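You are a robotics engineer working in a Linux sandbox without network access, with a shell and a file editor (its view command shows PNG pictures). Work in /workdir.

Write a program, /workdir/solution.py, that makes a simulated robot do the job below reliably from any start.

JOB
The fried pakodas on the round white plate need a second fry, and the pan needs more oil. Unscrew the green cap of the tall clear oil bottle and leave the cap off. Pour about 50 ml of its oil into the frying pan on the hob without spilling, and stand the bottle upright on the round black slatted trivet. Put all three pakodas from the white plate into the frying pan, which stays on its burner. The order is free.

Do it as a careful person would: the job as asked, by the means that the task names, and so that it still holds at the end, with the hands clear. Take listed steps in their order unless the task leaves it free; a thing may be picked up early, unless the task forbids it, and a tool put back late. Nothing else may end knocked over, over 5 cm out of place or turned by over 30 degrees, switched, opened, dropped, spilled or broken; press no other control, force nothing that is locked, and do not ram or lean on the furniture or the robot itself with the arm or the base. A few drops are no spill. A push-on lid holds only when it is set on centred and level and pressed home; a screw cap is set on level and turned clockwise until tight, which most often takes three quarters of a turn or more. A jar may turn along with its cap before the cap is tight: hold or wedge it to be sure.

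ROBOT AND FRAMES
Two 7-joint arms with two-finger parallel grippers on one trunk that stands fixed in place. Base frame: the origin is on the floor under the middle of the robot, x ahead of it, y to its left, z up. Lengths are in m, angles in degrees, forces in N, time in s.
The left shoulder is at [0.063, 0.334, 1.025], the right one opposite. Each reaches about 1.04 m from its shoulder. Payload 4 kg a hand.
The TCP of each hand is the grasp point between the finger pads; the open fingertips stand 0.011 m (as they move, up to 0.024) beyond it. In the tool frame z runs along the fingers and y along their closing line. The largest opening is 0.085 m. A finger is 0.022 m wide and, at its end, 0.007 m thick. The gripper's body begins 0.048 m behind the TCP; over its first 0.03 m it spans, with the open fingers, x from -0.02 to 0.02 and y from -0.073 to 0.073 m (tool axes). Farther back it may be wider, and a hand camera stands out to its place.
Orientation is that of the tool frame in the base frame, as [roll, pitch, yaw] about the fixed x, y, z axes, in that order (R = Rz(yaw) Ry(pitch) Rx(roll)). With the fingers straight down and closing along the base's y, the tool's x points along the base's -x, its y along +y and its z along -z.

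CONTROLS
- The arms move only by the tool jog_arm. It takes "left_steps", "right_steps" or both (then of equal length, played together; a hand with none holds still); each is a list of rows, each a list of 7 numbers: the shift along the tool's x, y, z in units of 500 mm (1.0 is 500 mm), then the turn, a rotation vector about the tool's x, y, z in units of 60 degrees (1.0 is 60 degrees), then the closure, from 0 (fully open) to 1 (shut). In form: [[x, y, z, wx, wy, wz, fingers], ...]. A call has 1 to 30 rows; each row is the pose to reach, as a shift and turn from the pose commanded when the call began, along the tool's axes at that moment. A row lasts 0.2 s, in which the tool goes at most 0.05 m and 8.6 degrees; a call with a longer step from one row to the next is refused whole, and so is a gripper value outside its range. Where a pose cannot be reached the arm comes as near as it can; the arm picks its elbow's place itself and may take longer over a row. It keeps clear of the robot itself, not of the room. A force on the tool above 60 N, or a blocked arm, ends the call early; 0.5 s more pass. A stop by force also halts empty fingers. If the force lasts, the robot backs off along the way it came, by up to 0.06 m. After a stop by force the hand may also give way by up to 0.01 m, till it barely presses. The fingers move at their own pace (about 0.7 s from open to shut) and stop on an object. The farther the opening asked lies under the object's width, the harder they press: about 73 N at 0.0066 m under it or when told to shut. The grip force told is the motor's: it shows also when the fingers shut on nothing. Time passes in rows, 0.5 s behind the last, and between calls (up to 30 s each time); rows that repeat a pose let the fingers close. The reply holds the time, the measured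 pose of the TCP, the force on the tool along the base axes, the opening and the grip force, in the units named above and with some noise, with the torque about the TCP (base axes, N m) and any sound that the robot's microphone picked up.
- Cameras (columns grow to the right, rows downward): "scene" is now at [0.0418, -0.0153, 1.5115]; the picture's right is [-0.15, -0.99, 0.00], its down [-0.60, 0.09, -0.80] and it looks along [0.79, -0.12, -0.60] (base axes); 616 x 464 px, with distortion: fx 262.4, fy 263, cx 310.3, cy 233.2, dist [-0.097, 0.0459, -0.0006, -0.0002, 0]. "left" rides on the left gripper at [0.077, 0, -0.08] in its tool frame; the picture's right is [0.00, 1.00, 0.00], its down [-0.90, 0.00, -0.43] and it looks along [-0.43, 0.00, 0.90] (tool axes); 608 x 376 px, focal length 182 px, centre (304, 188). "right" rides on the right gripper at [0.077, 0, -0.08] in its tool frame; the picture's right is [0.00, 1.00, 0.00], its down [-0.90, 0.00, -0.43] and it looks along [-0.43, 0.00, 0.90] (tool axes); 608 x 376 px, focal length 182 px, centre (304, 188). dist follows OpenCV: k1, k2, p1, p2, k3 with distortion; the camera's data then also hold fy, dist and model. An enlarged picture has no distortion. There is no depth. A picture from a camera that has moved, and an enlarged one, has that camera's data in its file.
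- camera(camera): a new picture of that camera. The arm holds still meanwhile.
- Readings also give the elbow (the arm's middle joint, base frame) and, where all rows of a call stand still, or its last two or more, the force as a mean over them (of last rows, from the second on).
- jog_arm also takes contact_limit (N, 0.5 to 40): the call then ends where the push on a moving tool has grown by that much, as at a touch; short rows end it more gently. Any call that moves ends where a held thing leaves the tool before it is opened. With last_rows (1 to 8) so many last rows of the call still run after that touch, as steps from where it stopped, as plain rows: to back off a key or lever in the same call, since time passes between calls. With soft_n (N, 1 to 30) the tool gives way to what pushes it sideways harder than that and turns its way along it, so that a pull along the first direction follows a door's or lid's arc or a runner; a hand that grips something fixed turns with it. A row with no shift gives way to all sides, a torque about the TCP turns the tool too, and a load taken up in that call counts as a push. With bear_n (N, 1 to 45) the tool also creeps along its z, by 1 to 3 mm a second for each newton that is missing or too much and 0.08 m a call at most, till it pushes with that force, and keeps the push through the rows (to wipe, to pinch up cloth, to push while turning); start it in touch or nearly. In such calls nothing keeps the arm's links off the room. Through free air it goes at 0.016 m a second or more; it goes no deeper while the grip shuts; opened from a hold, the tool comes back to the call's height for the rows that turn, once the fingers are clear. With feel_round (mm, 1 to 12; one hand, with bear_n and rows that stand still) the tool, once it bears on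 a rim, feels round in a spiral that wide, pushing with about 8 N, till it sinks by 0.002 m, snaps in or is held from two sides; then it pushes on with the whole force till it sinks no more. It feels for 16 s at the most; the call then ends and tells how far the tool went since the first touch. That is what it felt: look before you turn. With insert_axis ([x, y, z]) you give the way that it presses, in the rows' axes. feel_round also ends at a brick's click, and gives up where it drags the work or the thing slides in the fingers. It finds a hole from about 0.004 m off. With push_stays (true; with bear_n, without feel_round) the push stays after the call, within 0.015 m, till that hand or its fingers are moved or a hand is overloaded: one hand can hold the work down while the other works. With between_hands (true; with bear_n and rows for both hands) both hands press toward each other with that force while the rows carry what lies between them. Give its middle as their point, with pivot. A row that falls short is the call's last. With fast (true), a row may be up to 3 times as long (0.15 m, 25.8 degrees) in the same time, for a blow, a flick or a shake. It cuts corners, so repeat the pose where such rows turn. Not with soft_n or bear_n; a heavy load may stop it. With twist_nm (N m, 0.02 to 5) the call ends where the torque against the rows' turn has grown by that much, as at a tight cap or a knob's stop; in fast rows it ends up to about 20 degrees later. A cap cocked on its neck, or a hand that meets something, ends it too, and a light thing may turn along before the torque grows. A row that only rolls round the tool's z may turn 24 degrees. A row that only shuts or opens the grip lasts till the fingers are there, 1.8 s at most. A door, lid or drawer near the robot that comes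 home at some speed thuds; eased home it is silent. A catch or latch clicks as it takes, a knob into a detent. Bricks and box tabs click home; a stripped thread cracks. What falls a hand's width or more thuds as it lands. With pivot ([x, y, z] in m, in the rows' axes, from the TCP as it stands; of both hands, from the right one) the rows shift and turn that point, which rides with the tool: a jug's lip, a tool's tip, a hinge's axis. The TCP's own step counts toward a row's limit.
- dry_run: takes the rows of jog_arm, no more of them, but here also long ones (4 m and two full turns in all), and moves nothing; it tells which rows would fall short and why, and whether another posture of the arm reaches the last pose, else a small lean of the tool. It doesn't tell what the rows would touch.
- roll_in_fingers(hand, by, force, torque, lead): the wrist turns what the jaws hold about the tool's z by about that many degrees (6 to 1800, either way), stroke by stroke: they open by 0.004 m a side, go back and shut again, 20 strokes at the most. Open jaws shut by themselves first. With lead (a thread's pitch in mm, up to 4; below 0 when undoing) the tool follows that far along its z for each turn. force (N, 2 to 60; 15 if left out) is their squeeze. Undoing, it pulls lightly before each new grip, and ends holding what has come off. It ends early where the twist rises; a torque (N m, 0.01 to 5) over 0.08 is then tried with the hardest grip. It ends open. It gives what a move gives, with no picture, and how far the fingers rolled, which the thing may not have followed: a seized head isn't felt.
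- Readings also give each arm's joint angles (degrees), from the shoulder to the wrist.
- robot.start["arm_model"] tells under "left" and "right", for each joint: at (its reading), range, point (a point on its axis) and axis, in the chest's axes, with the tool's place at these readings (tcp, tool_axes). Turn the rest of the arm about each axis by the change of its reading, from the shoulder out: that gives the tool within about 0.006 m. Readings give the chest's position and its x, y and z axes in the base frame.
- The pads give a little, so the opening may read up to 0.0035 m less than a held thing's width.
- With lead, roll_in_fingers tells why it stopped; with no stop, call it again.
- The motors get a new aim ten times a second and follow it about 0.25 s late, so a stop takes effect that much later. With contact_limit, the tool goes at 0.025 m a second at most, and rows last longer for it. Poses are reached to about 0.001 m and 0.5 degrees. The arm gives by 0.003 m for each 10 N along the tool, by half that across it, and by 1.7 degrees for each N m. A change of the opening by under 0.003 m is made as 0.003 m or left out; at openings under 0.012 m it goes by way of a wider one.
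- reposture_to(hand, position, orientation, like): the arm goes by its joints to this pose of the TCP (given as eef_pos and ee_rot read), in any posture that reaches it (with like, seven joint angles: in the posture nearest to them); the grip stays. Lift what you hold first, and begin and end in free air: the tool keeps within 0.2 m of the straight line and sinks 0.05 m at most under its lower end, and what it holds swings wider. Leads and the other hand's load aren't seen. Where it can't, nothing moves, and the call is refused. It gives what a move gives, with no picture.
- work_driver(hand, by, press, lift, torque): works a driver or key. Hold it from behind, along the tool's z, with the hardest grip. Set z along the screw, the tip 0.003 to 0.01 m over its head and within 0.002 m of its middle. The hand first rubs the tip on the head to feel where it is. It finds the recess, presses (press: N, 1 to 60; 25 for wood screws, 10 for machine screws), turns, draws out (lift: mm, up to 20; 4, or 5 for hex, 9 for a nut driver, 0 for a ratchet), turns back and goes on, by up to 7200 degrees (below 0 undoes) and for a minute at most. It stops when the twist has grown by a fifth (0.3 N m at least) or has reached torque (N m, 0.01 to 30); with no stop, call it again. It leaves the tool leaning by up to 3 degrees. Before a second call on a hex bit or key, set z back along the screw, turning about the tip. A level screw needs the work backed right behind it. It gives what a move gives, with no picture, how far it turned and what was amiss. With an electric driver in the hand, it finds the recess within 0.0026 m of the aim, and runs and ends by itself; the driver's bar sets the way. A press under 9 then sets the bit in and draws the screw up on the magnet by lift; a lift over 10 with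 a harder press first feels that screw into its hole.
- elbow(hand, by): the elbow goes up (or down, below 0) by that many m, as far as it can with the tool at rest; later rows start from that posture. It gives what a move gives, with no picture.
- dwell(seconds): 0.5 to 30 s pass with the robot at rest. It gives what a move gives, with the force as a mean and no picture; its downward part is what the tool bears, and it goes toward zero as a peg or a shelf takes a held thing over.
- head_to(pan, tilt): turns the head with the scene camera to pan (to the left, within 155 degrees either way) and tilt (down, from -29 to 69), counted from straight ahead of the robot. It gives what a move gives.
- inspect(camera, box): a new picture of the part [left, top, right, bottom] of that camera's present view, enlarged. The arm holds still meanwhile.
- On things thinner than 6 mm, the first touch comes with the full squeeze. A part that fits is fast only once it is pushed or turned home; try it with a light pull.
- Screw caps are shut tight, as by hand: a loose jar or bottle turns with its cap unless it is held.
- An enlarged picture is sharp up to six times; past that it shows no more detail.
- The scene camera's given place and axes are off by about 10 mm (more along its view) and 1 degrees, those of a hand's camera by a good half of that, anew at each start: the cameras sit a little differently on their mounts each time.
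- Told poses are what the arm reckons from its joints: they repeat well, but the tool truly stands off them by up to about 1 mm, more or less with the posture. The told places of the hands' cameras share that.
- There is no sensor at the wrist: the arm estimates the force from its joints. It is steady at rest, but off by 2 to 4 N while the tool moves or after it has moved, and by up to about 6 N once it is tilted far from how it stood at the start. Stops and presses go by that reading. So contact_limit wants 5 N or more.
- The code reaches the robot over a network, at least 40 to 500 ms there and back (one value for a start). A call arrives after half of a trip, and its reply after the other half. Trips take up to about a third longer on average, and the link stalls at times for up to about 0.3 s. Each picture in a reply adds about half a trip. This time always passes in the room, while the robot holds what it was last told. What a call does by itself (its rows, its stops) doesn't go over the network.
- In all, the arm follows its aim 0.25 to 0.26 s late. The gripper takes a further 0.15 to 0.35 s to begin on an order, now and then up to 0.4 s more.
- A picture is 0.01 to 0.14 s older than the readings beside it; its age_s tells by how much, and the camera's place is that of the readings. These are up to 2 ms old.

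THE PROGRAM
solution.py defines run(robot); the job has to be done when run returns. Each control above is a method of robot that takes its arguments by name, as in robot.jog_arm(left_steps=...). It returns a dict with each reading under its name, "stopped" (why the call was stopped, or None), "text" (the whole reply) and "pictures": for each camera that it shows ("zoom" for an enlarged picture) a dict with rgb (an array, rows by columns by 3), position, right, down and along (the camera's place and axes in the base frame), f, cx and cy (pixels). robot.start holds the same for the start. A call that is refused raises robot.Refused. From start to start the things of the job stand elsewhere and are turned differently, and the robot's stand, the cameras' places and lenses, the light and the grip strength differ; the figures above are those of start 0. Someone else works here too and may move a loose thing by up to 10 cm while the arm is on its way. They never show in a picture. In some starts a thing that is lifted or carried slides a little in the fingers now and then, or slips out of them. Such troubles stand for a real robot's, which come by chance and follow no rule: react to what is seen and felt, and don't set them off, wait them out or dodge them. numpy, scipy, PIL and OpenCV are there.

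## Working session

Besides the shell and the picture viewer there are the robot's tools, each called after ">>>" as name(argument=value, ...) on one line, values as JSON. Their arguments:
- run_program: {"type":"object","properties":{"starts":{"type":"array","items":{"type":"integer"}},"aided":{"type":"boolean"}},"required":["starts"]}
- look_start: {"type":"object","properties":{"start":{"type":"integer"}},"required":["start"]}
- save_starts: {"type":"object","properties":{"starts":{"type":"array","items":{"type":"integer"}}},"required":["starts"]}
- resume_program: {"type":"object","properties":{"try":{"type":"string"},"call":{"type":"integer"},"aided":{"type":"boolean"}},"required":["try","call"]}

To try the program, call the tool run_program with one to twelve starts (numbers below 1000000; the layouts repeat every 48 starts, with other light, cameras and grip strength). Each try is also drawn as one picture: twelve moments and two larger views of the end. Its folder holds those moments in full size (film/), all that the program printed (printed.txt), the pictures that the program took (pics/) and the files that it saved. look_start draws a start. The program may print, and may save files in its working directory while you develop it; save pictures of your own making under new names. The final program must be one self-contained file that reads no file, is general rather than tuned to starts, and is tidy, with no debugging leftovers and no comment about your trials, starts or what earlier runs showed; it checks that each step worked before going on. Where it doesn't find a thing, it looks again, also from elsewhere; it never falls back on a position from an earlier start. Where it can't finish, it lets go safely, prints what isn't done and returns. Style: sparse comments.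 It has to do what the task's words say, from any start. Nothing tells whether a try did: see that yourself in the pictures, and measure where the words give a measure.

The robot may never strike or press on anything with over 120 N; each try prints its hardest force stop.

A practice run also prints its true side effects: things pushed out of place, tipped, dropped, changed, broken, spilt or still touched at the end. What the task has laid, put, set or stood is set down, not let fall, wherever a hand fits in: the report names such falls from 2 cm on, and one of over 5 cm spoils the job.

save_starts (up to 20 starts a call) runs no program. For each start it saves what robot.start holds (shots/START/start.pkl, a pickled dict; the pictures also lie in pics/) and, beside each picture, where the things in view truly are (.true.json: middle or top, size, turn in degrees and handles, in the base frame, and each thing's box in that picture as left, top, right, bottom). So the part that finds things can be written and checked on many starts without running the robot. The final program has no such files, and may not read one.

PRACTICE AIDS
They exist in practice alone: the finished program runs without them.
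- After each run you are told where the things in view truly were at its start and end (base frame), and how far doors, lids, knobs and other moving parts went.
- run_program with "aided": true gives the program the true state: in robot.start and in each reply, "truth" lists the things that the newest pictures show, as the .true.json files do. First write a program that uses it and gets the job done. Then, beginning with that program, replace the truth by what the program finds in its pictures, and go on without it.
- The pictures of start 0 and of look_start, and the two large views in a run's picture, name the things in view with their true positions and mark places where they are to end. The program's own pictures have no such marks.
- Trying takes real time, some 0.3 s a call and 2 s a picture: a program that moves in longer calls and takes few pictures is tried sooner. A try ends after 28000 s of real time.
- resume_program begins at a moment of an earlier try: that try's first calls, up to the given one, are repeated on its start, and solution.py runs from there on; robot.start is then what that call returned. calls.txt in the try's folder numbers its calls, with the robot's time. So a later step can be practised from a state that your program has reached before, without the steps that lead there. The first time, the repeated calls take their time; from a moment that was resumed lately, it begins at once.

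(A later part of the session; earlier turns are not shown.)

```bash
cd /workdir/dev; cat d_job.py
```

```text
class Gauge:
    """Reads the oil in the tipped bottle with the camera of the hand that holds it."""

    def __init__(self, arm, pic, foot, axes):
        view = camera_axes(pic)
        self.arm, self.pic = arm, pic
        self.spot = foot + axes @ [0.165, 0.012, BOTTLE_INNER]
        self.foot, self.axes = view.T @ (foot - pic['position']), view.T @ axes

    def read(self, wait):
        """The time, the millilitres in the bottle and how many millimetres the oil stands over the lip, or None."""
        time = self.arm.link.call('dwell', seconds=wait)['t']
        pic = self.arm.zoom(self.pic, self.spot, 0.03)
        view = camera_axes(pic)
        foot, axes = pic['position'] + view @ self.foot, view @ self.axes
        level = find_oil_level(pic, foot, axes)
        if level is None:
            log('   no level')  #DEV
            return None
        log('   gauge tilt %.2f V %.1f head %.2f force %.1f' % (np.degrees(np.arccos(axes[2, 0])), oil_volume(foot, axes, level), 1000 * (level - (foot + axes @ LIP)[2]), self.arm.reading('mean force')[2] / 0.009025))  #DEV
        return time, oil_volume(foot, axes, level), 1000 * (level - (foot + axes @ LIP)[2])

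    def at_rest(self):
        """The millilitres and the height over the lip once the oil has stopped swaying, or None."""
        last = self.read(2.0)
        for _ in range(5):
            reading = self.read(0.5)
            if reading and last and abs(reading[1] - last[1]) < 6:
                return np.mean([reading[1:], last[1:]], 0)
            last = reading or last
        return None


# ---------------------------------------------------------------- the job

LEFT_POST, RIGHT_POST = np.array([0.45, 0.25, 1.16]), np.array([0.42, -0.42, 1.235])
SIDE_POST = np.array([0.5, 0.0, 1.08])
CAMERA_OFFSET = 0.077
PAN_SLOTS = ((0.018, -0.03), (0.018, 0.03), (-0.035, 0.0))
CAP_GRIP = COUNTER + CAP_TOP - CAP_HEIGHT + fingertip(2 * CAP_RADIUS)

# Openings that hold without crushing (m), and the least grip force that means a hold (N)
PAKODA_PINCH, BODY_PINCH, HOLD = 0.0213, 0.072, 4.0

# The oil rises over the lip by HEAD_PER_DEGREE (mm) and the bottle holds ML_PER_DEGREE less for each degree of tilt
OIL_WANTED, HEAD_PER_DEGREE, ML_PER_DEGREE = 51.0, 2.75, 47.0
POUR_YAW = -10


class Job:
    def __init__(self, robot):
        self.link = Link(robot)
        self.left, self.right = Arm(self.link, 'left'), Arm(self.link, 'right')
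        self.pan = self.plate = self.trivet = self.cap = None
        self.laid, self.in_pan = [], []
        self.bottle_held = False
        self.seat, self.slip = np.zeros(4), np.zeros(4)
        self.tilt = self.pour_pitch = 0.0

    def check(self, tag, name, p, offset=(0, 0)):  #DEV
        ts = self.link.truth.get(name)  #DEV
        if p is None or not ts: return log(tag, p)  #DEV
        t = min(ts, key=lambda t: apart(t['centre'], p))  #DEV
        log(tag, p, 'err mm', ((p - t['centre'])[:2] - offset) * 1000, 'true', t['centre'], t.get('yaw'), t.get('tilt'))  #DEV

    def attempt(self, what, step):
        try:
            step()
        except (Unfinished, self.link.robot.Refused) as why:
            print(f'Not done: {what} ({why})')
            log('NOT DONE', what, why)  #DEV
            return False
        return True

    def search(self, what, find, pics):
        """Find a thing in these pictures, else with the head turned several ways."""
        for pic in pics:
            found = find(pic)
            if found is not None:
                return found
        for pan, tilt in ((-5, 42), (-35, 48), (25, 48), (-5, 62)):
            self.link.call('head_to', pan=pan, tilt=tilt)
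            found = find(self.link.picture('scene'))
            if found is not None:
                return found
        raise Unfinished(f'the {what} is not to be seen')

    def survey(self):
        self.link.call('head_to', pan=-5, tilt=42)
        self.right_views = self.right.calibrate(RIGHT_POST, 25)
        self.right.go(RIGHT_POST, tool_axes(self.right.yaw_to(RIGHT_POST), 90))
        left_views = self.left.calibrate(LEFT_POST, -35)
        self.pan = self.search('pan', find_pan, left_views[::-1] + self.right_views[::-1])
        self.plate = self.search('white plate', find_plate, left_views)
        self.trivet = self.search('trivet', find_trivet, left_views[::-1] + self.right_views)
        self.check('pan', 'frying pan', self.pan, (0.034, 0.076)); self.check('plate', 'side plate', self.plate); self.check('trivet', 'trivet', self.trivet)  #DEV

    def follow_pan(self, pic, tolerance=0.0):
        pan = find_pan(pic, around(self.pan, 0.22))
        self.check(' pan', 'frying pan', pan, (0.034, 0.076))  #DEV
        if pan is not None and apart(pan, self.pan) > tolerance:
            self.pan = pan

    def follow_trivet(self, pic, least=0.55):
        """True if this picture shows the trivet."""
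        trivet = find_trivet(pic, around(self.trivet, 0.25), least)
        self.check(' trivet', 'trivet', trivet)  #DEV
        if trivet is not None:
            self.trivet = trivet
        return trivet is not None

    def free_places(self, room):
        """Bare places on the worktop, those nearest to the cap first."""
        pic = self.right.look()
        self.follow_trivet(pic)
        points, reach = bare_worktop(self.right_views + [pic], self.cap, self.trivet)
        points = points[reach > room]
        return points[np.argsort(apart(points, self.cap))]

    # -- pakodas

    def move_pakodas(self):
        misses = 0
        for _ in range(10):
            lumps = self.pakodas_on_plate()
            if not lumps and max(len(self.laid), len(self.in_pan)) < 3:
                lumps = self.stray_pakodas()
            if not lumps:
                break
            if self.pick_pakoda(lumps, PAKODA_PINCH - 0.0025 * np.clip(misses - 1, 0, 2)):
                self.place_pakoda()
                misses = 0
            else:
                misses += 1
        count = max(len(self.laid), len(self.in_pan))
        if lumps or count < 3:
            raise Unfinished(f'{count} of them are in the pan')

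    def pakodas_on_plate(self):
        arm = self.left
        arm.move(at_height(self.plate, 1.05), tool_axes(arm.yaw_to(self.plate), 90), step=0.045, angle=8)
        pic = arm.look()
        self.plate = self.search('white plate', find_plate, [pic])
        lumps = [p for p, _ in find_pakodas(pic, PLATE_FLOOR + PAKODA_HALF, around(self.plate, 0.13))]
        log('lumps', len(lumps))  #DEV
        return [p for p in lumps if apart(p, self.plate) < PLATE_RADIUS]

    def stray_pakodas(self):
        """Pakodas that lie beside the way from the plate to the pan."""
        arm = self.left
        way = self.plate + np.linspace(0, 1, 20)[:, None] * (self.pan - self.plate)
        for p, pitch in ((way[0], 90), (way[8], 70)):
            arm.move(at_height(p, 1.1), tool_axes(bearing(self.pan - self.plate), pitch))
            found = [p for p, _ in find_pakodas(arm.look(), COUNTER + PAKODA_HALF, around(way[8], 0.4))
                     if apart(way, p).min() < 0.22 and apart(p, self.pan) > PAN_RADIUS + 0.02]
            log('strays', found)  #DEV
            if found:
                return found
        self.count_in_pan()
        return []

    def sight_pakoda(self, lump, within):
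        found = [f for f in find_pakodas(self.left.look(), lump[2], around(lump, 0.07)) if apart(f[0], lump) < within]
        self.check(' sight', 'pakoda', found[0][0] if found else None)  #DEV
        return min(found, key=lambda f: apart(f[0], lump), default=None)

    def closing_yaw(self, lump, outlines, others):
        """The turn of the hand that shuts across the narrow side with the fingers clear of the other pakodas."""
        def cost(yaw):
            fingers = [lump + s * 0.028 * heading(yaw + 90) for s in (-1, 1)]
            crowding = sum(max(0, 0.033 - apart(f, o)) for f in fingers for o in others)
            return np.mean([breadth(o, yaw + a) for o in outlines for a in (80, 90, 100)]) + crowding

        return min(self.left.yaw_to(lump) + np.arange(-88, 89, 4), key=cost)

    def pick_pakoda(self, lumps, pinch):
        arm = self.left
        lump, *others = sorted(lumps, key=lambda p: apart(p, self.pan))
        # Seen from straight above with the hand turned both ways, the camera's own offset cancels.
        sights = []
        for roll in (88, -88):
            R = tool_axes(arm.yaw_to(lump), 90, roll)
            arm.move(lump + 0.08 * UP - CAMERA_OFFSET * R[:, 0], R, angle=8.4)
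            sights.append(self.sight_pakoda(lump, 0.025))
        if None in sights or apart(sights[0][0], sights[1][0]) > 0.02:
            return False
        (first, second), outlines = zip(*sights)
        lump = (first + second) / 2
        yaw = self.closing_yaw(lump, outlines, others)
        width = np.mean([breadth(o, yaw + 90) for o in outlines])
        self.check(' lump yaw %.0f width %.4f' % (yaw, width), 'pakoda', lump)  #DEV
        if self.reach_round(lump, tool_axes(yaw, 90), width):
            arm.grip(pinch)
            log(' PINCH', round(pinch, 4), arm.width, arm.squeeze)  #DEV
            self.held_at = arm.axes.T @ (lump - arm.pos) * [1, 0, 1]
            if arm.squeeze > HOLD and arm.move(arm.pos + 0.012 * UP, step=0.005) and arm.squeeze > HOLD:
                return True
            log(' lost', arm.width, arm.squeeze)  #DEV
            arm.grip(width + 0.008)
        arm.move(at_height(arm.pos, lump[2] + 0.07))
        arm.grip(OPEN)
        return False

    def reach_round(self, lump, R, width):
        """Lower the fingers on both sides of the pakoda, right down to what it lies on."""
        arm = self.left
        floor = lump[2] - PAKODA_HALF
        arm.asked = width + 0.02
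        arm.move(lump + 0.042 * UP, R, angle=8.4)
        sight = self.sight_pakoda(lump, 0.012)
        if sight is None:
            return False
        arm.feel_to(at_height(lump, floor + 0.008 + fingertip(arm.asked)), R, step=0.003, limit=6)
        if self.sight_pakoda(sight[0], 0.007) is None:
            return False
        arm.asked = width + 0.008
        arm.feel_to(at_height(lump, floor - 0.003 + fingertip(arm.asked)), R, step=0.0012, limit=5)
        log(' touch %.4f' % (arm.pos[2] - fingertip(arm.width)), arm.reading('wrist_force'), (arm.pos - lump) * 1000)  #DEV
        arm.move(at_height(lump, arm.pos[2] + 0.002), R)
        return arm.pos[2] - fingertip(arm.width) < lump[2]

    def pan_pose(self):
        """The hand's pose for setting the pakoda on a free place in the pan."""
        arm = self.left
        yaw = arm.yaw_to(self.pan)
        slots = [at_height(self.pan, PAN_FLOOR + 0.019) + a * heading(yaw) + b * heading(yaw + 90) for a, b in PAN_SLOTS]
        slot = max(slots, key=lambda s: min([0.04] + [apart(s, p) for p in self.in_pan + self.laid]))
        for pitch in range(75, 29, -3):
            R = tool_axes(yaw, pitch)
            pos = slot - R @ self.held_at
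            if arm.reaches(pos, R) and arm.reaches(pos + 0.06 * UP, R):
                return pos, R
        raise Unfinished('the pan is out of reach')

    def place_pakoda(self):
        arm = self.left
        pos, R = self.pan_pose()
        back = -unit(at_height(R[:, 2], 0))
        arm.move(at_height(arm.pos, PAN_RIM + 0.03), step=0.015)
        if arm.squeeze > HOLD / 2:
            arm.move(pos + 0.06 * UP + 0.04 * back, R, step=0.025, angle=5)
        log(' over pan', arm.width, arm.squeeze, (arm.pos - pos) * 1000)  #DEV
        if arm.squeeze > HOLD / 2:
            self.follow_pan(arm.look(), 0.008)
            pos, R = self.pan_pose()
            arm.move(pos + 0.035 * UP, R, step=0.015)
            arm.feel_to(pos, R, limit=6)
            log(' release', (arm.pos - pos) * 1000, arm.width, arm.squeeze)  #DEV
            if apart(arm.pos, pos) < 0.02:
                self.laid.append(arm.pos + R @ self.held_at)
            arm.grip(arm.width + 0.014)
        arm.move(arm.pos + 0.05 * UP, step=0.015)
        arm.asked = OPEN
        arm.move(pos + 0.11 * UP + 0.09 * back, R)
        self.count_in_pan()

    def count_in_pan(self):
        pic = self.left.zoom(self.left.look(), self.pan, 0.12)
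        self.follow_pan(pic)
        self.in_pan = [p for p, _ in find_pakodas(pic, PAN_FLOOR + 0.016, around(self.pan, 0.11)) if apart(p, self.pan) < 0.085]
        log('in pan', [(p - self.pan)[:2] * 1000 for p in self.in_pan], [(t['foot_top_z'], t['tilt']) for t in self.link.truth.get('pakoda') or []])  #DEV

    # -- getting hold of the bottle

    def open_bottle(self):
        self.let_go(self.left)
        self.left.go(LEFT_POST, tool_axes(self.left.yaw_to(LEFT_POST), 90))
        self.bring_bottle_near()
        self.take_bottle()
        self.take_cap_off()

    def cap_axes(self, cap):
        """The steepest way for the right hand to come at the cap."""
        grasp = at_height(cap, CAP_GRIP)
        for pitch in range(90, 44, -5):
            R = tool_axes(self.right.yaw_to(cap), pitch)
            if self.right.reaches(grasp, R) and self.right.reaches(grasp + 0.05 * UP, R):
                return R
        raise Unfinished('the bottle is out of reach')

    def side_yaw(self, foot):
        """The direction from which the left hand best takes a bottle that stands here, or None."""
        for yaw in (-70, -60, -80, -90, -50, -100, -110, -120):
            R = tool_axes(yaw, 0)
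            grasp = foot + BODY_GRIP * UP
            back = grasp - 0.12 * R[:, 2] + 0.07 * UP
            if self.left.reaches(grasp, R) and self.left.reaches(back, R) and (back - 0.31 * R[:, 2])[0] > 0.22:
                return yaw
        return None

    def fit_to_open(self, p):
        reach = apart(p, self.right.chain.shoulder)
        return 0.26 < reach < 0.48 and self.side_yaw(at_height(p, COUNTER)) is not None

    def sight_cap(self):
        arm = self.right
        pic = arm.look()
        cap = find_cap(pic)
        return None if cap is None else find_cap(arm.zoom(pic, cap - 0.012 * UP, 0.04), around(cap, 0.03))

    def grip_cap(self):
        """Shut the right hand on the cap of the standing bottle."""
        arm = self.right
        for _ in range(5):
            R = self.cap_axes(self.cap)
            over = at_height(self.cap, CAP_GRIP + 0.05)
            arm.move(at_height(arm.pos, max(arm.pos[2], over[2])))
            arm.move(over, R)
            sights = []
            for roll in (88, -88):
                arm.move(over, R @ turn(UP, roll), angle=8.4)
                sights.append(self.sight_cap())
                self.check(' cap', 'lid', sights[-1])  #DEV
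            arm.move(over, R, angle=8.4)
            last = self.sight_cap()
            self.check(' cap', 'lid', last)  #DEV
            if last is None:
                arm.move(RIGHT_POST, tool_axes(arm.yaw_to(RIGHT_POST), 90))
                self.cap = self.search('green cap', find_cap, [arm.look()])
                continue
            if any(s is None or apart(s, last) > 0.012 for s in sights) or apart(last, self.cap) > 0.025:
< truncated lines 322-351 >
...     places = self.free_places(0.055)
            spot = next(filter(self.fit_to_open, places[apart(places, arm.chain.shoulder) < 0.455][:150]), None)
            if spot is None:
                raise Unfinished('there is no free place to open the bottle')
            shift = at_height(spot - self.cap, 0)
            log('carry', self.cap, 'to', spot)  #DEV
            clear = apart(self.cap + np.linspace(0, 1, 20)[:, None] * shift, self.trivet).min() > TRIVET_RADIUS + 0.05
            start = arm.pos
            lift = (0.012 if clear else 0.035) * UP
            if arm.move(start + lift, step=0.005) and arm.move(start + lift + shift, step=0.012):
                arm.set_down(start[2])
            self.cap = self.cap + at_height(arm.pos - start, 0)
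            log(' set', arm.pos - start)  #DEV
            arm.grip(OPEN)
            arm.move(arm.pos + 0.05 * UP, step=0.015)
        raise Unfinished('the bottle could not be brought within reach of both hands')

    def take_bottle(self):
        """Turn the bottle by its cap till a flat side faces the left hand, and shut that hand on it."""
        left, right = self.left, self.right
        foot = at_height(right.pos, COUNTER)
        yaw = self.side_yaw(foot)
        if yaw is None:
            raise Unfinished('the left hand cannot reach the bottle')
        R = tool_axes(yaw, 0)
        left.go(SIDE_POST, tool_axes(-80, 0))
        left.move(foot + (BODY_GRIP + 0.07) * UP - 0.118 * R[:, 2], R)
        for _ in range(6):
            facing = find_facing(left.zoom(left.look(), foot + 0.09 * UP, 0.075), foot)
            log('facing', facing, yaw)  #DEV
            skew = 20 if facing is None else wrap(yaw - facing, 90)
            if abs(skew) < 2.5:
                return self.grip_body(foot, R)
            right.move(right.pos, turn(UP, skew) @ right.axes, angle=4)
        raise Unfinished('the bottle could not be turned square to the left hand')

    def grip_body(self, foot, R):
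        arm = self.left
        grasp = foot + BODY_GRIP * UP + BODY_DEPTH * R[:, 2]
        arm.move(grasp - 0.06 * R[:, 2], R, step=0.02)
        arm.settle(grasp - 0.06 * R[:, 2], R)
        if not arm.feel_to(grasp, R):
            raise Unfinished('the left hand does not fit round the bottle')
        for _ in range(3):
            arm.grip(BODY_PINCH)
            log('body', arm.width, arm.squeeze)  #DEV
            if arm.squeeze > 15:
                break
            arm.grip(OPEN)
        else:
            raise Unfinished('the left hand got no hold of the bottle')
        self.bottle_held = True
        pic = arm.look()
        seat = find_seat(pic, arm.pos, arm.axes)
        self.seat, self.slip = np.zeros(4) if seat is None else seat, np.zeros(4)
        # The hand is to lean when it pours, so that its camera looks at the oil from a little above.
        foot, axes = held_bottle(arm.pos, arm.axes, self.seat)
        self.pour_pitch = np.clip(np.degrees(((pic['position'] - foot) @ axes[:, 1] + 0.006) / 0.08), 0, 10)
        log('pour pitch', self.pour_pitch)  #DEV

    def sight_bottle(self):
        """Note how far the bottle has slipped in the fingers; returns the picture."""
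        arm = self.left
        if arm.squeeze < HOLD:
            self.bottle_held = False
            raise Unfinished('the bottle has slipped out of the hand')
        pic = arm.look()
        seat = find_seat(pic, arm.pos, arm.axes, self.seat)
        if seat is not None:
            self.slip = seat - self.seat
        t = (self.link.truth.get('sunflower oil bottle') or [None])[0]; log('in hand', arm.width, arm.squeeze, t and (arm.axes.T @ (t['centre'] - arm.pos) * 1000, t['tilt'], t['yaw']))  #DEV
        return pic

    # -- the cap

    def take_cap_off(self):
        arm = self.right
        start = arm.pos
        for _ in range(3):
            reply = self.link.call('roll_in_fingers', hand='right', by=-720, force=40, torque=2.0, lead=-3)
            log('roll', arm.pos - start, arm.width, arm.squeeze, self.left.width, self.left.squeeze, arm.reading('joint angles'))  #DEV
            if 'come off' in reply['text']:
                break
        arm.asked = 0
        if not arm.feel_to(start + 0.04 * UP, limit=12) or not self.cap_in_fingers():
            raise Unfinished('the cap did not come off')
        arm.unwind()
        aside = arm.pos + 0.19 * heading(-100)
        arm.move(aside, tool_axes(arm.yaw_to(aside), 70))

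    def put_cap_down(self):
        """On the place where the bottle stood, if that is free."""
        arm = self.right
        spot = self.cap
        self.follow_trivet(arm.look())
        bottle = held_bottle(self.left.pos, self.left.axes, self.slip)[0]
        if apart(spot, self.trivet) < TRIVET_RADIUS + 0.03 or apart(spot, bottle) < 0.2:
            spot = next((p for p in self.free_places(0.035)
                         if apart(p, bottle) > 0.2 and 0.26 < apart(p, arm.chain.shoulder) < 0.55), None)
        if spot is None:
            raise Unfinished('there is no free place for it')
        down, R = at_height(spot, COUNTER + fingertip(2 * CAP_RADIUS)), tool_axes(arm.yaw_to(spot), 90)
        arm.move(down + 0.2 * UP, R)
        arm.move(down + 0.03 * UP, R)
        if not self.cap_in_fingers():
            raise Unfinished('it has slipped out of the hand')
        if np.linalg.norm(arm.pos - down) > 0.04 or not arm.set_down(down[2]):
            raise Unfinished('it found no footing')
        log('cap down', (arm.pos - down) * 1000, arm.width)  #DEV
        arm.grip(0.06)
        self.cap = down
        arm.move(down + 0.2 * UP, R)
        arm.asked = OPEN

    def watch(self, thing, pitch):
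        """A picture from the right hand, which keeps well to the right of this thing."""
        post = RIGHT_POST + min(0, thing[1] - 0.25 - RIGHT_POST[1]) * Y
        self.right.move(post, tool_axes(35, pitch))
        return self.right.look()

    # -- pouring

    def pour_pose(self, tilt):
        """The left hand's pose with the bottle's lip over the pan, as low as is safe at this tilt."""
        R = tool_axes(POUR_YAW, self.pour_pitch * min(tilt / 60, 1), tilt)
        foot, axes = held_bottle(np.zeros(3), R, self.slip)
        lip = foot + axes @ LIP
        along = np.linspace(0, BOTTLE_HEIGHT, 28)
        side = np.c_[along, np.interp(along, SHOULDER, [BOTTLE_HALF, CAP_RADIUS]), 0 * along]
        hand = [[x, y, z] for x in (-0.015, 0.015) for y, z in ((0.05, 0.01), (0.075, -0.04))]
        rim = np.vstack([foot + side @ axes.T, hand @ R.T]) - lip
        target = self.pan + 0.012 * heading(POUR_YAW + 90)
        floor = np.interp(apart(target + rim, self.pan), [PAN_RADIUS + 0.02, PAN_RADIUS + 0.06], [PAN_RIM, GRATE])
        return at_height(target, (floor - rim[:, 2]).max() + np.interp(tilt, [0, 60], [0.055, 0.025])) - lip, R

    def tilt_to(self, end, rate=4.0):
        start, self.tilt = self.tilt, end
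        rows = max(int(np.ceil(abs(end - start) / rate)), 1)
        if not self.left.play([self.pour_pose(a) for a in np.linspace(start, end, rows + 1)[1:]]):
            self.tilt = np.degrees(np.arccos(min(self.left.axes[2, 0], 1)))
            raise Unfinished('the tipping of the bottle was stopped')

    def carry_to_pan(self):
        arm = self.left
        for _ in range(3):
            foot, R = held_bottle(arm.pos, arm.axes, self.slip)
            if arm.move(arm.pos + 0.02 * UP, step=0.006) and arm.squeeze > HOLD:
                break
            arm.grip(OPEN)
            self.bottle_held = False
            self.grip_body(foot, R)
        pos, R = self.pour_pose(0)
        arm.move(at_height(arm.pos, pos[2]), step=0.015)
        self.sight_bottle()
        arm.move(*self.pour_pose(0), step=0.02, angle=3)

    def pour(self):
        arm = self.left
        self.follow_pan(self.watch(self.pan, 45), 0.02)
        self.sight_bottle()
        arm.move(*self.pour_pose(0), step=0.02, angle=3)
        try:
            self.tilt_to(76)
            pic = self.sight_bottle()
            gauge = Gauge(arm, pic, *held_bottle(arm.pos, arm.axes, self.seat + self.slip))
            arm.move(*self.pour_pose(self.tilt), step=0.008)
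            self.tilt_to_brink(gauge)
            # The oil is measured before and after at the same tilts, where none runs.
            marks = self.tilt + np.array([0, 0.7, 1.4])
            before, head = self.measure(gauge, marks)
            poured = 0
            for _ in range(4):
                self.dose(gauge, np.mean(before) - poured, OIL_WANTED - poured, head)
                self.tilt_to(marks[0] - 1.5, 6)
                after, head = self.measure(gauge, marks)
                poured = np.median(before - after)
                log('POURED %.1f' % poured, before, after, marks)  #DEV
                if poured > OIL_WANTED - 7:
                    break
            self.right.zoom(self.right.look(), self.pan + 0.06 * UP, 0.16)  #DEV
        finally:
            self.tilt_to(0, 6)
        if abs(poured - OIL_WANTED) > 12:
            raise Unfinished(f'about {poured:.0f} ml were poured')

    def tilt_to_brink(self, gauge):
        """Till the oil stands some 7 mm under the lip."""
        while self.tilt < 102:
            reading = gauge.at_rest()
            if reading is None and self.tilt > 85:
                break
            step = 2 if reading is None else (-7 - reading[1]) / HEAD_PER_DEGREE
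            self.tilt_to(self.tilt + min(step, 6), 1.5)
            if reading is not None and step < 4:
                return
        raise Unfinished('the oil in the bottle is not to be seen')

    def measure(self, gauge, tilts):
        """The millilitres that the bottle shows at each of these tilts, and the oil's height over the lip at the last."""
        readings = []
        for tilt in tilts:
            self.tilt_to(tilt)
            readings.append(gauge.at_rest())
            if readings[-1] is None:
                raise Unfinished('the oil in the bottle cannot be measured')
        volumes, heads = np.transpose(readings)
        return volumes, np.median(heads + (tilts[-1] - tilts) * HEAD_PER_DEGREE)

    def dose(self, gauge, volume, wanted, head):
        """Tip the bottle till the wanted millilitres have run out, counting what runs while it is tipped back."""
        goal = volume - wanted
        self.tilt_to(self.tilt + (3.2 + wanted / 20 - head) / HEAD_PER_DEGREE, 1.0)
        history, blind = [], 0
        while blind < 3 and self.tilt < 105:
            reading = gauge.read(0.5)
            blind = 0 if reading else blind + 1
            history += [reading] if reading else []
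            if len(history) < 2:
                continue
            (then, earlier, _), (now, volume, _) = history[max(len(history) - 3, 0)], history[-1]
            rate = np.clip((earlier - volume) / (now - then), 0, 8)
            log('  dose left %.1f rate %.1f' % (volume - goal, rate))  #DEV
            if volume - 1.6 * rate < goal + 1:
                return
            if rate < 1.0 and len(history) > 3:
                self.tilt_to(self.tilt + 0.25 + min(volume - goal, wanted) / ML_PER_DEGREE)
                history = []

    # -- the trivet

    def stand_on_trivet(self):
        arm, eye = self.left, self.right
        for _ in range(4):
            self.trivet = self.search('trivet', find_trivet, [self.watch(self.trivet, 60)])
            self.check('trivet', 'trivet', self.trivet)  #DEV
            foot = self.trivet
            self.watch(foot, 60)
            self.hover(foot)
            if self.follow_trivet(eye.zoom(eye.look(), foot, 0.17), 0.38) and apart(foot, self.trivet) < 0.012:
                return self.stand(foot)
            arm.move(at_height(arm.pos, self.pour_pose(0)[0][2]), step=0.015)
            arm.move(*self.pour_pose(0), step=0.02, angle=3)
        raise Unfinished('the trivet is not to be seen under the bottle')

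    def stand_on_worktop(self):
        spot = next((p for p in self.free_places(0.06)[:300]
                     if apart(p, self.cap) > 0.08 and self.side_yaw(p) is not None), None)
        if spot is None:
            raise Unfinished('there is no free place for it')
        self.watch(spot, 60)
        self.hover(spot)
        self.stand(spot)

    def standing_pose(self, foot):
        """The left hand's pose in which the bottle stands upright on this place."""
        yaw = self.side_yaw(foot)
        if yaw is None:
            raise Unfinished('the place is out of reach')
        R = tool_axes(yaw, np.clip(self.slip[3], -8, 25))
        return foot - held_bottle(np.zeros(3), R, self.slip)[0], R

    def hover(self, foot):
        arm = self.left
        self.sight_bottle()
        pos, R = self.standing_pose(foot)
        arm.move(at_height(pos, max(arm.pos[2], pos[2] + 0.04)), R, step=0.02, angle=3)
        arm.move(pos + 0.04 * UP, R, step=0.015)

    def stand(self, foot):
        arm = self.left
        self.sight_bottle()
        pos, R = self.standing_pose(foot)
        arm.move(pos + 0.02 * UP, R, step=0.008, angle=2)
        arm.settle(pos + 0.02 * UP, R)
        if not arm.set_down(pos[2]):
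            raise Unfinished('the bottle found no footing')
        log('stood', (arm.pos - pos) * 1000, self.slip * [1000, 1000, 1000, 1])  #DEV
        arm.grip(OPEN)
        self.bottle_held = False
        back = -unit(at_height(R[:, 2], 0))
        arm.move(arm.pos + 0.07 * back, step=0.006)
        arm.move(pos + 0.15 * back + 0.05 * UP, R)
        upright = find_facing(arm.zoom(arm.look(), foot + 0.09 * UP, 0.075), foot) is not None
        log('end', upright, self.link.truth.get('sunflower oil bottle'), foot)  #DEV
        if not upright:
            raise Unfinished('the bottle is not seen to stand where it was put')

    # -- giving up

    def let_go(self, arm):
        """Set down whatever this hand still holds, open it and draw it back."""
        if arm.asked == OPEN:
            return
        if arm.squeeze > HOLD / 2 and arm.width > 0.01:
            arm.feel_to(at_height(arm.pos, COUNTER))
        arm.grip(OPEN)
        arm.move(arm.pos - 0.08 * arm.axes[:, 2], step=0.01)


def run(robot):
    job = Job(robot)
    _JOB.append(job)  #DEV
    if not job.attempt('the whole job', job.survey):
        return
    job.attempt('putting the three pakodas into the pan', job.move_pakodas)
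    if job.attempt('opening the bottle, pouring and standing it on the trivet', job.open_bottle):
        carried = job.attempt('taking the bottle to the pan and pouring', job.carry_to_pan)
        job.attempt('putting the cap down', job.put_cap_down)
        if carried:
            job.attempt('pouring 50 ml of oil', job.pour)
        if not job.attempt('standing the bottle on the trivet', job.stand_on_trivet) and job.bottle_held:
            job.attempt('standing the bottle on the worktop instead', job.stand_on_worktop)
    for arm in (job.right, job.left):
        job.attempt(f'clearing the {arm.hand} hand', lambda: job.let_go(arm))
```

```bash
cd /workdir/dev; cat c_arm.py; cat dev_head.py; cat mk.sh
```

```text
# ---------------------------------------------------------------- the robot

class Link:
    def __init__(self, robot):
        self.robot = robot
        self.now = robot.start
        self.truth = {}  #DEV
        self.note_truth(robot.start)  #DEV

    def note_truth(self, reply):  #DEV
        for name in {t['name'] for t in reply.get('truth') or []}:  #DEV
            self.truth[name] = [t for t in reply['truth'] if t['name'] == name and 'centre' in t] or self.truth.get(name)  #DEV

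    def call(self, name, **args):
        reply = getattr(self.robot, name)(**args)
        if 'left_eef_pos' in reply:
            self.now = reply
        self.count = getattr(self, 'count', 0) + 1  #DEV
        self.note_truth(reply)  #DEV
        odd = {k: v for k, v in reply.items() if not k.startswith(('left_', 'right_', 'chest', 'head', 'left joints', 'right joints', 'stopped', 'taken', 'enlarged')) and k not in ('t', 'text', 'pictures', 'truth') and 'times' not in k}  #DEV
        if odd or reply.get('stopped'): log('   !', name, str(reply.get('stopped'))[:150], odd)  #DEV
        return reply

    def picture(self, camera):
        return self.call('camera', camera=camera)['pictures'][camera]


class Arm:
    def __init__(self, link, hand):
        start = link.robot.start
        self.link, self.hand = link, hand
        self.chain = Chain(start['arm_model'][hand], np.array(start['chest position']), start['chest axes'])
        self.asked = OPEN
        self.mount = np.zeros(6)

    def reading(self, name):
        return self.link.now[f'{self.hand}_{name}']

    @property
    def pos(self):
        return np.array(self.reading('eef_pos'))

    @property
    def axes(self):
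        return Rot.from_euler('xyz', self.reading('ee_rot'), degrees=True).as_matrix()

    @property
    def width(self):
        return self.reading('grip_width')

    @property
    def squeeze(self):
        return self.reading('gripper_force')

    def yaw_to(self, p):
        return bearing(p - self.chain.shoulder)

    def reaches(self, pos, R):
        return self.chain.posture(pos, R) is not None

    def go(self, pos, R):
        """Through free air to this pose, with the elbow up."""
        like = self.chain.posture(pos, R)
        if like is None:
            raise Unfinished(f'the {self.hand} hand cannot reach {np.round(pos, 2)}')
        yaw = bearing(R[:, 0]) if abs(R[2, 0]) < 0.9999 else bearing(R[:, 1]) - 90
        rest = turn(UP, -yaw) @ R
        angles = np.degrees([np.arctan2(-rest[1, 2], rest[1, 1]), np.arctan2(-rest[2, 0], rest[0, 0])]).tolist() + [float(yaw)]
        try:
            self.link.call('reposture_to', hand=self.hand, position=pos.tolist(), orientation=angles, like=like.tolist())
        except self.link.robot.Refused as why:
            log('   ! refused', why, pos, like)  #DEV
            self.move(pos, R)
        if np.linalg.norm(self.pos - pos) > 0.02:
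            raise Unfinished(f'the {self.hand} hand did not get to {np.round(pos, 2)}')

    def play(self, poses, **options):
        """Run through the poses, one a row. False if the call was stopped."""
        for i in range(0, len(poses), 30):
            p0, R0 = self.pos, self.axes
            rows = [(R0.T @ (p - p0) / 0.5).tolist() + (Rot.from_matrix(R0.T @ R).as_rotvec(degrees=True) / 60).tolist()
                    + [float(1 - self.asked / OPEN)] for p, R in poses[i:i + 30]]
            if self.link.call('jog_arm', **{self.hand + '_steps': rows}, **options)['stopped']:
                return False
        return True

    def move(self, pos=None, R=None, step=0.03, angle=6.0, **options):
        """In a straight line, by at most step metres and angle degrees a row."""
        p0, R0 = self.pos, self.axes
        shift = np.zeros(3) if pos is None else pos - p0
        swing = np.zeros(3) if R is None else Rot.from_matrix(R0.T @ R).as_rotvec()
        n = int(np.ceil(max(np.linalg.norm(shift) / step, np.degrees(np.linalg.norm(swing)) / angle, 1)))
        shares = np.arange(1, n + 1) / n
        if n > 2 and 'contact_limit' not in options:
            shares = np.cumsum([0.35, 0.65] + [1] * (n - 2) + [0.65, 0.35]) / n
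        return self.play([(p0 + s * shift, R0 @ Rot.from_rotvec(s * swing).as_matrix()) for s in shares], **options)

    def settle(self, pos, R):
        for _ in range(2):
            if np.linalg.norm(self.pos - pos) > 0.0008 or Rot.from_matrix(self.axes.T @ R).magnitude() > 0.008:
                self.move(pos, R, step=0.01, angle=3)

    def feel_to(self, pos, R=None, step=0.005, limit=7):
        """Slowly toward pos. False if something is in the way."""
        return self.move(pos, R, step=step, contact_limit=limit) or np.linalg.norm(self.pos - pos) < 0.002

    def set_down(self, z):
        """Lower what is held till it stands, which is expected with the TCP at z. False if it meets nothing."""
        for _ in range(3):
            before = self.pos[2]
            if self.move(at_height(self.pos, z - 0.012), step=0.002, contact_limit=7):
                return False
            if self.pos[2] < z + 0.002 or before - self.pos[2] < 0.002:
                break
        return True

    def grip(self, width):
        self.asked = min(width, OPEN)
        self.link.call('jog_arm', **{self.hand + '_steps': [[0.0] * 6 + [float(1 - self.asked / OPEN)]] * 4})

    def unwind(self):
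        """Roll the wrist back to the middle of its range."""
        sense = np.sign(self.chain.axis[6] @ self.chain.axes[:, 2])
        self.move(self.pos, self.axes @ turn(UP, -sense * np.clip(self.reading('joint angles')[6], -170, 170)), angle=8.4)

    def look(self):
        return remounted(self.link.picture(self.hand), self.mount)

    def zoom(self, pic, point, half):
        """A new, enlarged picture of what lies within half metres of this point in pic."""
        h, w = pic['rgb'].shape[:2]
        dy = float(np.clip(half * pic['f'] / max((point - pic['position']) @ pic['along'], 0.05), h / 12, h / 2))
        dx = dy * w / h
        u, v = np.clip(project(pic, point), [dx, dy], [w - dx, h - dy])
        reply = self.link.call('inspect', camera=self.hand, box=[int(u - dx), int(v - dy), int(u + dx), int(v + dy)])
        return remounted(reply['pictures']['zoom'], self.mount)

    def calibrate(self, place, toward):
        """Look down from this place with the hand turned several ways; returns the pictures."""
        yaw = self.yaw_to(place)
        side = np.sign(self.chain.at[6]) * -np.sign(self.chain.axis[6, 2])
        poses = [(place, tool_axes(yaw, 90, side * roll)) for roll in (135, 70, 0, -70)]
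        poses.append((place + 0.13 * heading(toward), tool_axes(toward, 58)))
        pics = []
        for pos, R in poses:
            self.go(pos, R)
            pics.append(self.link.picture(self.hand))
        self.mount = mount_error(pics)
        log(self.hand, 'mount', self.mount * 1000)  #DEV
        return [remounted(p, self.mount) for p in pics]


_LOG = open('log.txt', 'w')  #DEV
_JOB = []  #DEV
def log(*a):  #DEV
    np.set_printoptions(precision=3, suppress=True, linewidth=200)  #DEV
    l = _JOB[0].link if _JOB else None  #DEV
    print('[%s %s]' % (getattr(l, 'count', 0), l.now['t']) if l else '', *a, file=_LOG, flush=True)  #DEV
#!/bin/bash
cd /workdir/dev; cat a_geo.py dev_head.py b_see.py c_arm.py d_job.py "$@" > ../solution.py; python3 -m py_compile ../solution.py
```

```bash
cd /workdir/runs; for d in 030_start*; do echo == $d; grep -E "POURED|dose left" $d/log.txt | cut -c1-150 | awk '{ if ($0 ~ /dose left/) printf "%s(%s) ", $5, $7; else print "\n   " $0 }'; done; ls 030_start1; cat 030_start1/printed.txt | head -20
```

```text
== 030_start1
34.8(3.2) 30.0(3.8) 25.9(3.9) 23.1(2.9) 20.0(2.6) 12.0(4.8) 10.1(4.1) 7.0(2.2) 5.5(2.0) 4.2(1.2) 2.6(1.2) 
   [216 348.1] POURED 48.5 [450.438 456.631 450.709] [403.768 401.877 402.192] [85.09 85.79 86.49]
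== 030_start103
48.6(0.0) 46.5(0.4) 45.8(1.1) 45.2(0.5) 25.4(8.0) 23.3(8.0) 13.7(4.3) 10.7(4.7) 8.2(2.1) 6.0(1.7) 3.8(1.6) 1.6(1.7) 
   [278 478.5] POURED 52.8 [404.364 411.042 408.12 ] [354.595 356.013 355.369] [85.772 86.472 87.172]
== 030_start15
37.6(2.4) 33.3(2.3) 30.7(1.9) 27.7(1.5) 24.9(1.6) 21.7(1.6) 18.6(1.7) 17.6(1.1) 15.8(0.7) 11.7(0.0) 9.6(0.5) 9.5(0.6) -8.4(3.5) 
   [275 544.2] POURED 59.7 [340.762 342.478 340.478] [279.599 282.753 281.116] [87.2 87.9 88.6]
== 030_start18
37.0(8.0) 34.4(5.6) 30.5(2.8) 26.9(3.1) 21.3(4.0) 19.6(3.2) 17.9(1.4) 16.9(1.1) 14.5(1.5) 13.9(1.3) 11.4(1.3) 9.4(1.9) 7.1(1.8) 5.4(1.7) 4.0(1.3) 3.2(0.9) 0.6(1.2) 
   [255 395.1] POURED 51.1 [318.282 320.474 322.699] [267.222 269.878 265.016] [88.527 89.227 89.927]
== 030_start21
38.6(3.7) 31.2(4.7) 28.4(3.8) 23.7(2.7) 20.8(2.7) 16.4(2.6) 13.1(2.9) 11.2(1.9) 11.0(0.8) 10.6(0.2) 8.8(0.7) 7.3(1.2) 5.5(1.2) 4.8(0.9) -6.6(3.2) 
   [231 383.7] POURED 56.7 [322.83  321.514 327.153] [265.49  266.3   270.484] [88.002 88.702 89.402]
== 030_start3
45.0(0.0) 36.3(0.0) 33.9(3.6) 31.0(1.7) 28.8(1.6) 27.0(1.3) 25.8(1.0) 4.5(8.0) 
   [216 387.9] POURED 45.0 [370.565 367.789 364.395] [319.553 325.853 319.374] [86.845 87.545 88.245]
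== 030_start33
40.7(2.1) 37.3(2.2) 33.7(2.4) 30.6(2.2) 28.7(1.7) 25.6(1.6) 23.6(1.6) 22.2(1.1) 21.2(0.8) 5.0(8.0) 
   [221 396.3] POURED 50.2 [395.118 384.251 385.522] [344.871 344.24  334.961] [86.566 87.266 87.966]
== 030_start36
51.3(0.0) 47.9(0.7) 45.6(1.6) 42.8(1.4) 39.1(1.9) 36.9(1.7) 35.6(1.0) 31.6(1.6) 29.7(1.3) 28.3(0.9) -2.3(4.8) 
   [245 458.3] POURED 67.5 [365.49  367.653 363.872] [298.002 297.762 303.612] [87.201 87.901 88.601]
== 030_start5
32.3(8.0) 27.3(6.8) 21.6(4.7) 18.4(3.9) 15.2(2.8) 12.7(2.3) 10.5(2.0) 8.7(1.7) 5.2(2.2) 4.1(2.0) 
   [240 374.6] POURED 51.0 [359.036 358.701 355.565] [307.602 307.662 305.606] [86.948 87.648 88.348]
== 030_start6
23.0(6.0) 17.8(4.4) 14.3(2.3) 10.2(1.9) 5.1(2.4) 3.1(1.8) 
   [238 485.0] POURED 46.0 [359.322 361.12  358.127] [310.397 315.52  312.14 ] [87.149 87.849 88.549]
== 030_start63
39.6(0.7) 31.9(3.1) 29.2(3.6) 26.5(1.9) 25.1(1.4) 24.2(0.8) 5.7(6.3) 
   [277 493.8] POURED 46.9 [369.21  370.712 363.062] [322.346 317.384 320.058] [87.63 88.33 89.03]
== 030_start69
36.6(7.0) 29.0(6.7) 23.2(5.6) 20.1(3.7) 17.6(2.3) 15.8(1.8) 13.4(1.8) 10.4(2.2) 9.3(1.7) 8.2(0.9) 1.5(0.0) -4.1(1.4) 
   [218 358.1] POURED 59.3 [436.956 440.167 439.307] [382.994 380.397 380.039] [85.308 86.008 86.708]
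calls.txt
film
film.png
log.txt
pics
printed.txt
solution.py
```

```bash
cd /workdir/dev; sed -n 318,355p d_job.py; cat e18.py; cat e19.py; cat lib.py; cat ev.py
```

```text
                arm.move(RIGHT_POST, tool_axes(arm.yaw_to(RIGHT_POST), 90))
                self.cap = self.search('green cap', find_cap, [arm.look()])
                continue
            if any(s is None or apart(s, last) > 0.012 for s in sights) or apart(last, self.cap) > 0.025:
                self.cap = last
                continue
            self.cap = np.mean(sights, 0)
            grasp = at_height(self.cap, CAP_GRIP) - 0.012 * at_height(R[:, 2], 0)
            arm.move(grasp + 0.035 * UP, R)
            if arm.feel_to(grasp, R):
                last = self.sight_cap()
                self.check(' cap down', 'lid', last)  #DEV
                if last is not None and apart(last, self.cap) < 0.006:
                    arm.settle(grasp, R)
                    arm.grip(0)
                    log(' cap grip', arm.width, arm.squeeze, R[2, 2])  #DEV
                    if self.cap_in_fingers():
                        return
                    arm.grip(OPEN)
        raise Unfinished('the right hand got no hold of the cap')

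    def cap_in_fingers(self):
        return abs(self.right.width - 2 * CAP_RADIUS) < 0.005

    def bring_bottle_near(self):
        """Leave the right hand upright on the cap, with the bottle where both hands can work on it."""
        arm = self.right
        self.cap = self.search('green cap', find_cap, [arm.look()] + self.right_views)
        self.check('cap', 'lid', self.cap)  #DEV
        for _ in range(4):
            self.grip_cap()
            if arm.axes[2, 2] < -0.999 and self.fit_to_open(self.cap):
                return
            places = self.free_places(0.055)
            spot = next(filter(self.fit_to_open, places[apart(places, arm.chain.shoulder) < 0.455][:150]), None)
            if spot is None:
                raise Unfinished('there is no free place to open the bottle')
            shift = at_height(spot - self.cap, 0)


def run(robot):
    import traceback
    job = Job(robot); _JOB.append(job)
    arm = job.left
    def row(w):
        arm.asked = w
        t = job.link.now['t']
        job.link.call('jog_arm', left_steps=[[0.0] * 6 + [float(1 - w / OPEN)]])
        return [round(job.link.now['t'] - t, 1), round(arm.width * 1000, 1), arm.squeeze]
    a = row(0); job.link.call('dwell', seconds=0.5)
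    log('SHUT', a, arm.width, arm.squeeze)
    row(OPEN)
    job.plate = job.search('plate', find_plate, arm.calibrate(LEFT_POST, -35))
    done = []
    def pinch(width):
        done.append(arm.pos)
        home, R = arm.pos, arm.axes
        log('NEW', round(width * 1000, 1), (home - job.plate) * 1000)
        ref = None
        for i in range(13):
            w = 0.0218 - 0.0004 * i
            wide = arm.width
            a = row(w)
            job.link.call('dwell', seconds=0.5)
            log('CYC A', round(w * 1000, 1), round(wide * 1000, 1), a, [round(arm.width * 1000, 1), arm.squeeze], 38, [0], [0], 'dz 0')
            est = arm.width * 1000 + arm.squeeze / 8
            row(0.04)
            if np.linalg.norm(arm.pos - home) > 0.0006: arm.move(home, R)
            if ref is not None and est < ref - 2.0 or est < 25: break
            ref = est if ref is None else max(ref, est) * 0.5 + 0.5 * est
        return False
    job.pinch = pinch
    try:
        for _ in range(5):
            if job.link.now['t'] > 230 or len(done) == 3: break
            lumps = job.pakodas_on_plate()
            fresh = [p for p in lumps if all(apart(p, d) > 0.02 for d in done)]
            if not fresh: break
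            job.pan = max(fresh, key=lambda p: p[0] - 0.3 * p[1])
            job.pick_pakoda(lumps)
    except Exception:
        log(traceback.format_exc())


def run(robot):
    import traceback
    job = Job(robot); _JOB.append(job)
    arm = job.left
    rng = np.random.default_rng(list(__import__('os').urandom(4)))
    def close(c, wide):
        arm.asked = (1 - c) * OPEN
        t = job.link.now['t']
        rows = ([[0.0] * 6 + [float(c - 0.06)]] if wide else []) + [[0.0] * 6 + [float(c)]]
        job.link.call('jog_arm', left_steps=rows)
        return [round(job.link.now['t'] - t, 1), round(arm.width * 1000, 1), arm.squeeze]
    def rest():
        job.link.call('dwell', seconds=0.5)
        return [round(arm.width * 1000, 1), arm.squeeze]
    lumps = [np.array(t['centre']) for t in job.link.truth['pakoda']]
    lumps = [lumps[i] for i in rng.permutation(3)]
    near = lambda lump: min(job.link.truth['pakoda'], key=lambda t: apart(t['centre'], lump))
    try:
        for k, (lump, until) in enumerate(zip(lumps, (100, 190, 280))):
            R = tool_axes(-90, 90)
            if k == 0:
                arm.go(lump + 0.1 * UP, R)
            arm.asked = 0.042
            arm.move(at_height(arm.pos, lump[2] + 0.05))
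            arm.move(lump + 0.05 * UP, R)
            log('NEW', k, (lump - job.link.truth['side plate'][0]['centre'])[:2] * 1000)
            level, ref, i = 62, None, 0
            while job.link.now['t'] < until:
                if i % 2 == 0:
                    arm.look(); t = near(lump); lump = np.array(t['centre']); yaw = t['yaw']
                i += 1
                R = tool_axes(yaw + rng.uniform(-4, 16), 90)
                arm.asked = 0.039
                home = at_height(lump, PLATE_FLOOR + 0.002 + fingertip(0.028)) + rng.uniform(-0.001, 0.001) * R[:, 1]
                arm.move(home, R, step=0.01, angle=8)
                off = float(rng.choice([0.2, 0.8]))
                seq = []
                for n in range(level, 75):
                    a = close((n + off) / 100, bool(seq))
                    b = rest() if a[2] > 0.7 or abs(a[1] - arm.asked * 1000) > 1.2 else None
                    seq.append((n, a, b))
                    if b and a[2] + b[1] > 2.2 and b[1] > 0.7: break
                arm.move(home + 0.012 * UP, R, step=0.004)
                up = [round(arm.width * 1000, 1), arm.squeeze]
                arm.look(); dz = near(lump)['centre'][2] - lump[2]
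                log('SEARCH', off, seq, '|', up, '|', round(dz * 1000))
                arm.move(home, R, step=0.004)
                if n >= 71: break
                level = max(62, n - 2)
        arm.asked = 0.042
        arm.move(arm.pos + 0.0005 * UP)
        arm.move(arm.pos + 0.05 * UP)
    except Exception:
        log(traceback.format_exc())
import os
os.chdir('/tmp')
exec(open('/workdir/dev/a_geo.py').read()+open('/workdir/dev/dev_head.py').read()+open('/workdir/dev/b_see.py').read())
def log(*a): print(*a)
from data import *
import glob
np.set_printoptions(precision=3,suppress=True,linewidth=200)
import re,glob,sys,numpy as np
from collections import defaultdict
def cycles(B):
    for f in sorted(glob.glob(f'/workdir/runs/{B}_start*/log.txt')):
        s=int(f.split('start')[1].split('/')[0]); seq=[]; out=[]
        txt=open(f).read(); role=re.search(r'ROLE (\w+)',txt); role=role and role[1]
        for l in txt.split('\n'):
            if ' NEW ' in l: seq=[]; out.append(seq)
            m=re.search(r'CYC (\w+) (\S+) (\S+) (\[.*?\]) (\[.*?\])',l)
            if m: seq.append(dict(k=m[1],w=float(m[2]),wide=float(m[3]),a=eval(m[4]),b=eval(m[5]),s=s,role=role))
        for q in out: yield s,role,q
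if __name__=='__main__':
  for B in sys.argv[1:]:
    for s,role,q in cycles(B):
        if not q: continue
        print(B,s,role or '',len(q),' '.join(f"{r['k']}{r['w']:.1f}>{r['b'][0]}/{r['b'][1]:.0f}"+('S' if len(r['a'])>3 else '') for r in q[-6:]))
```

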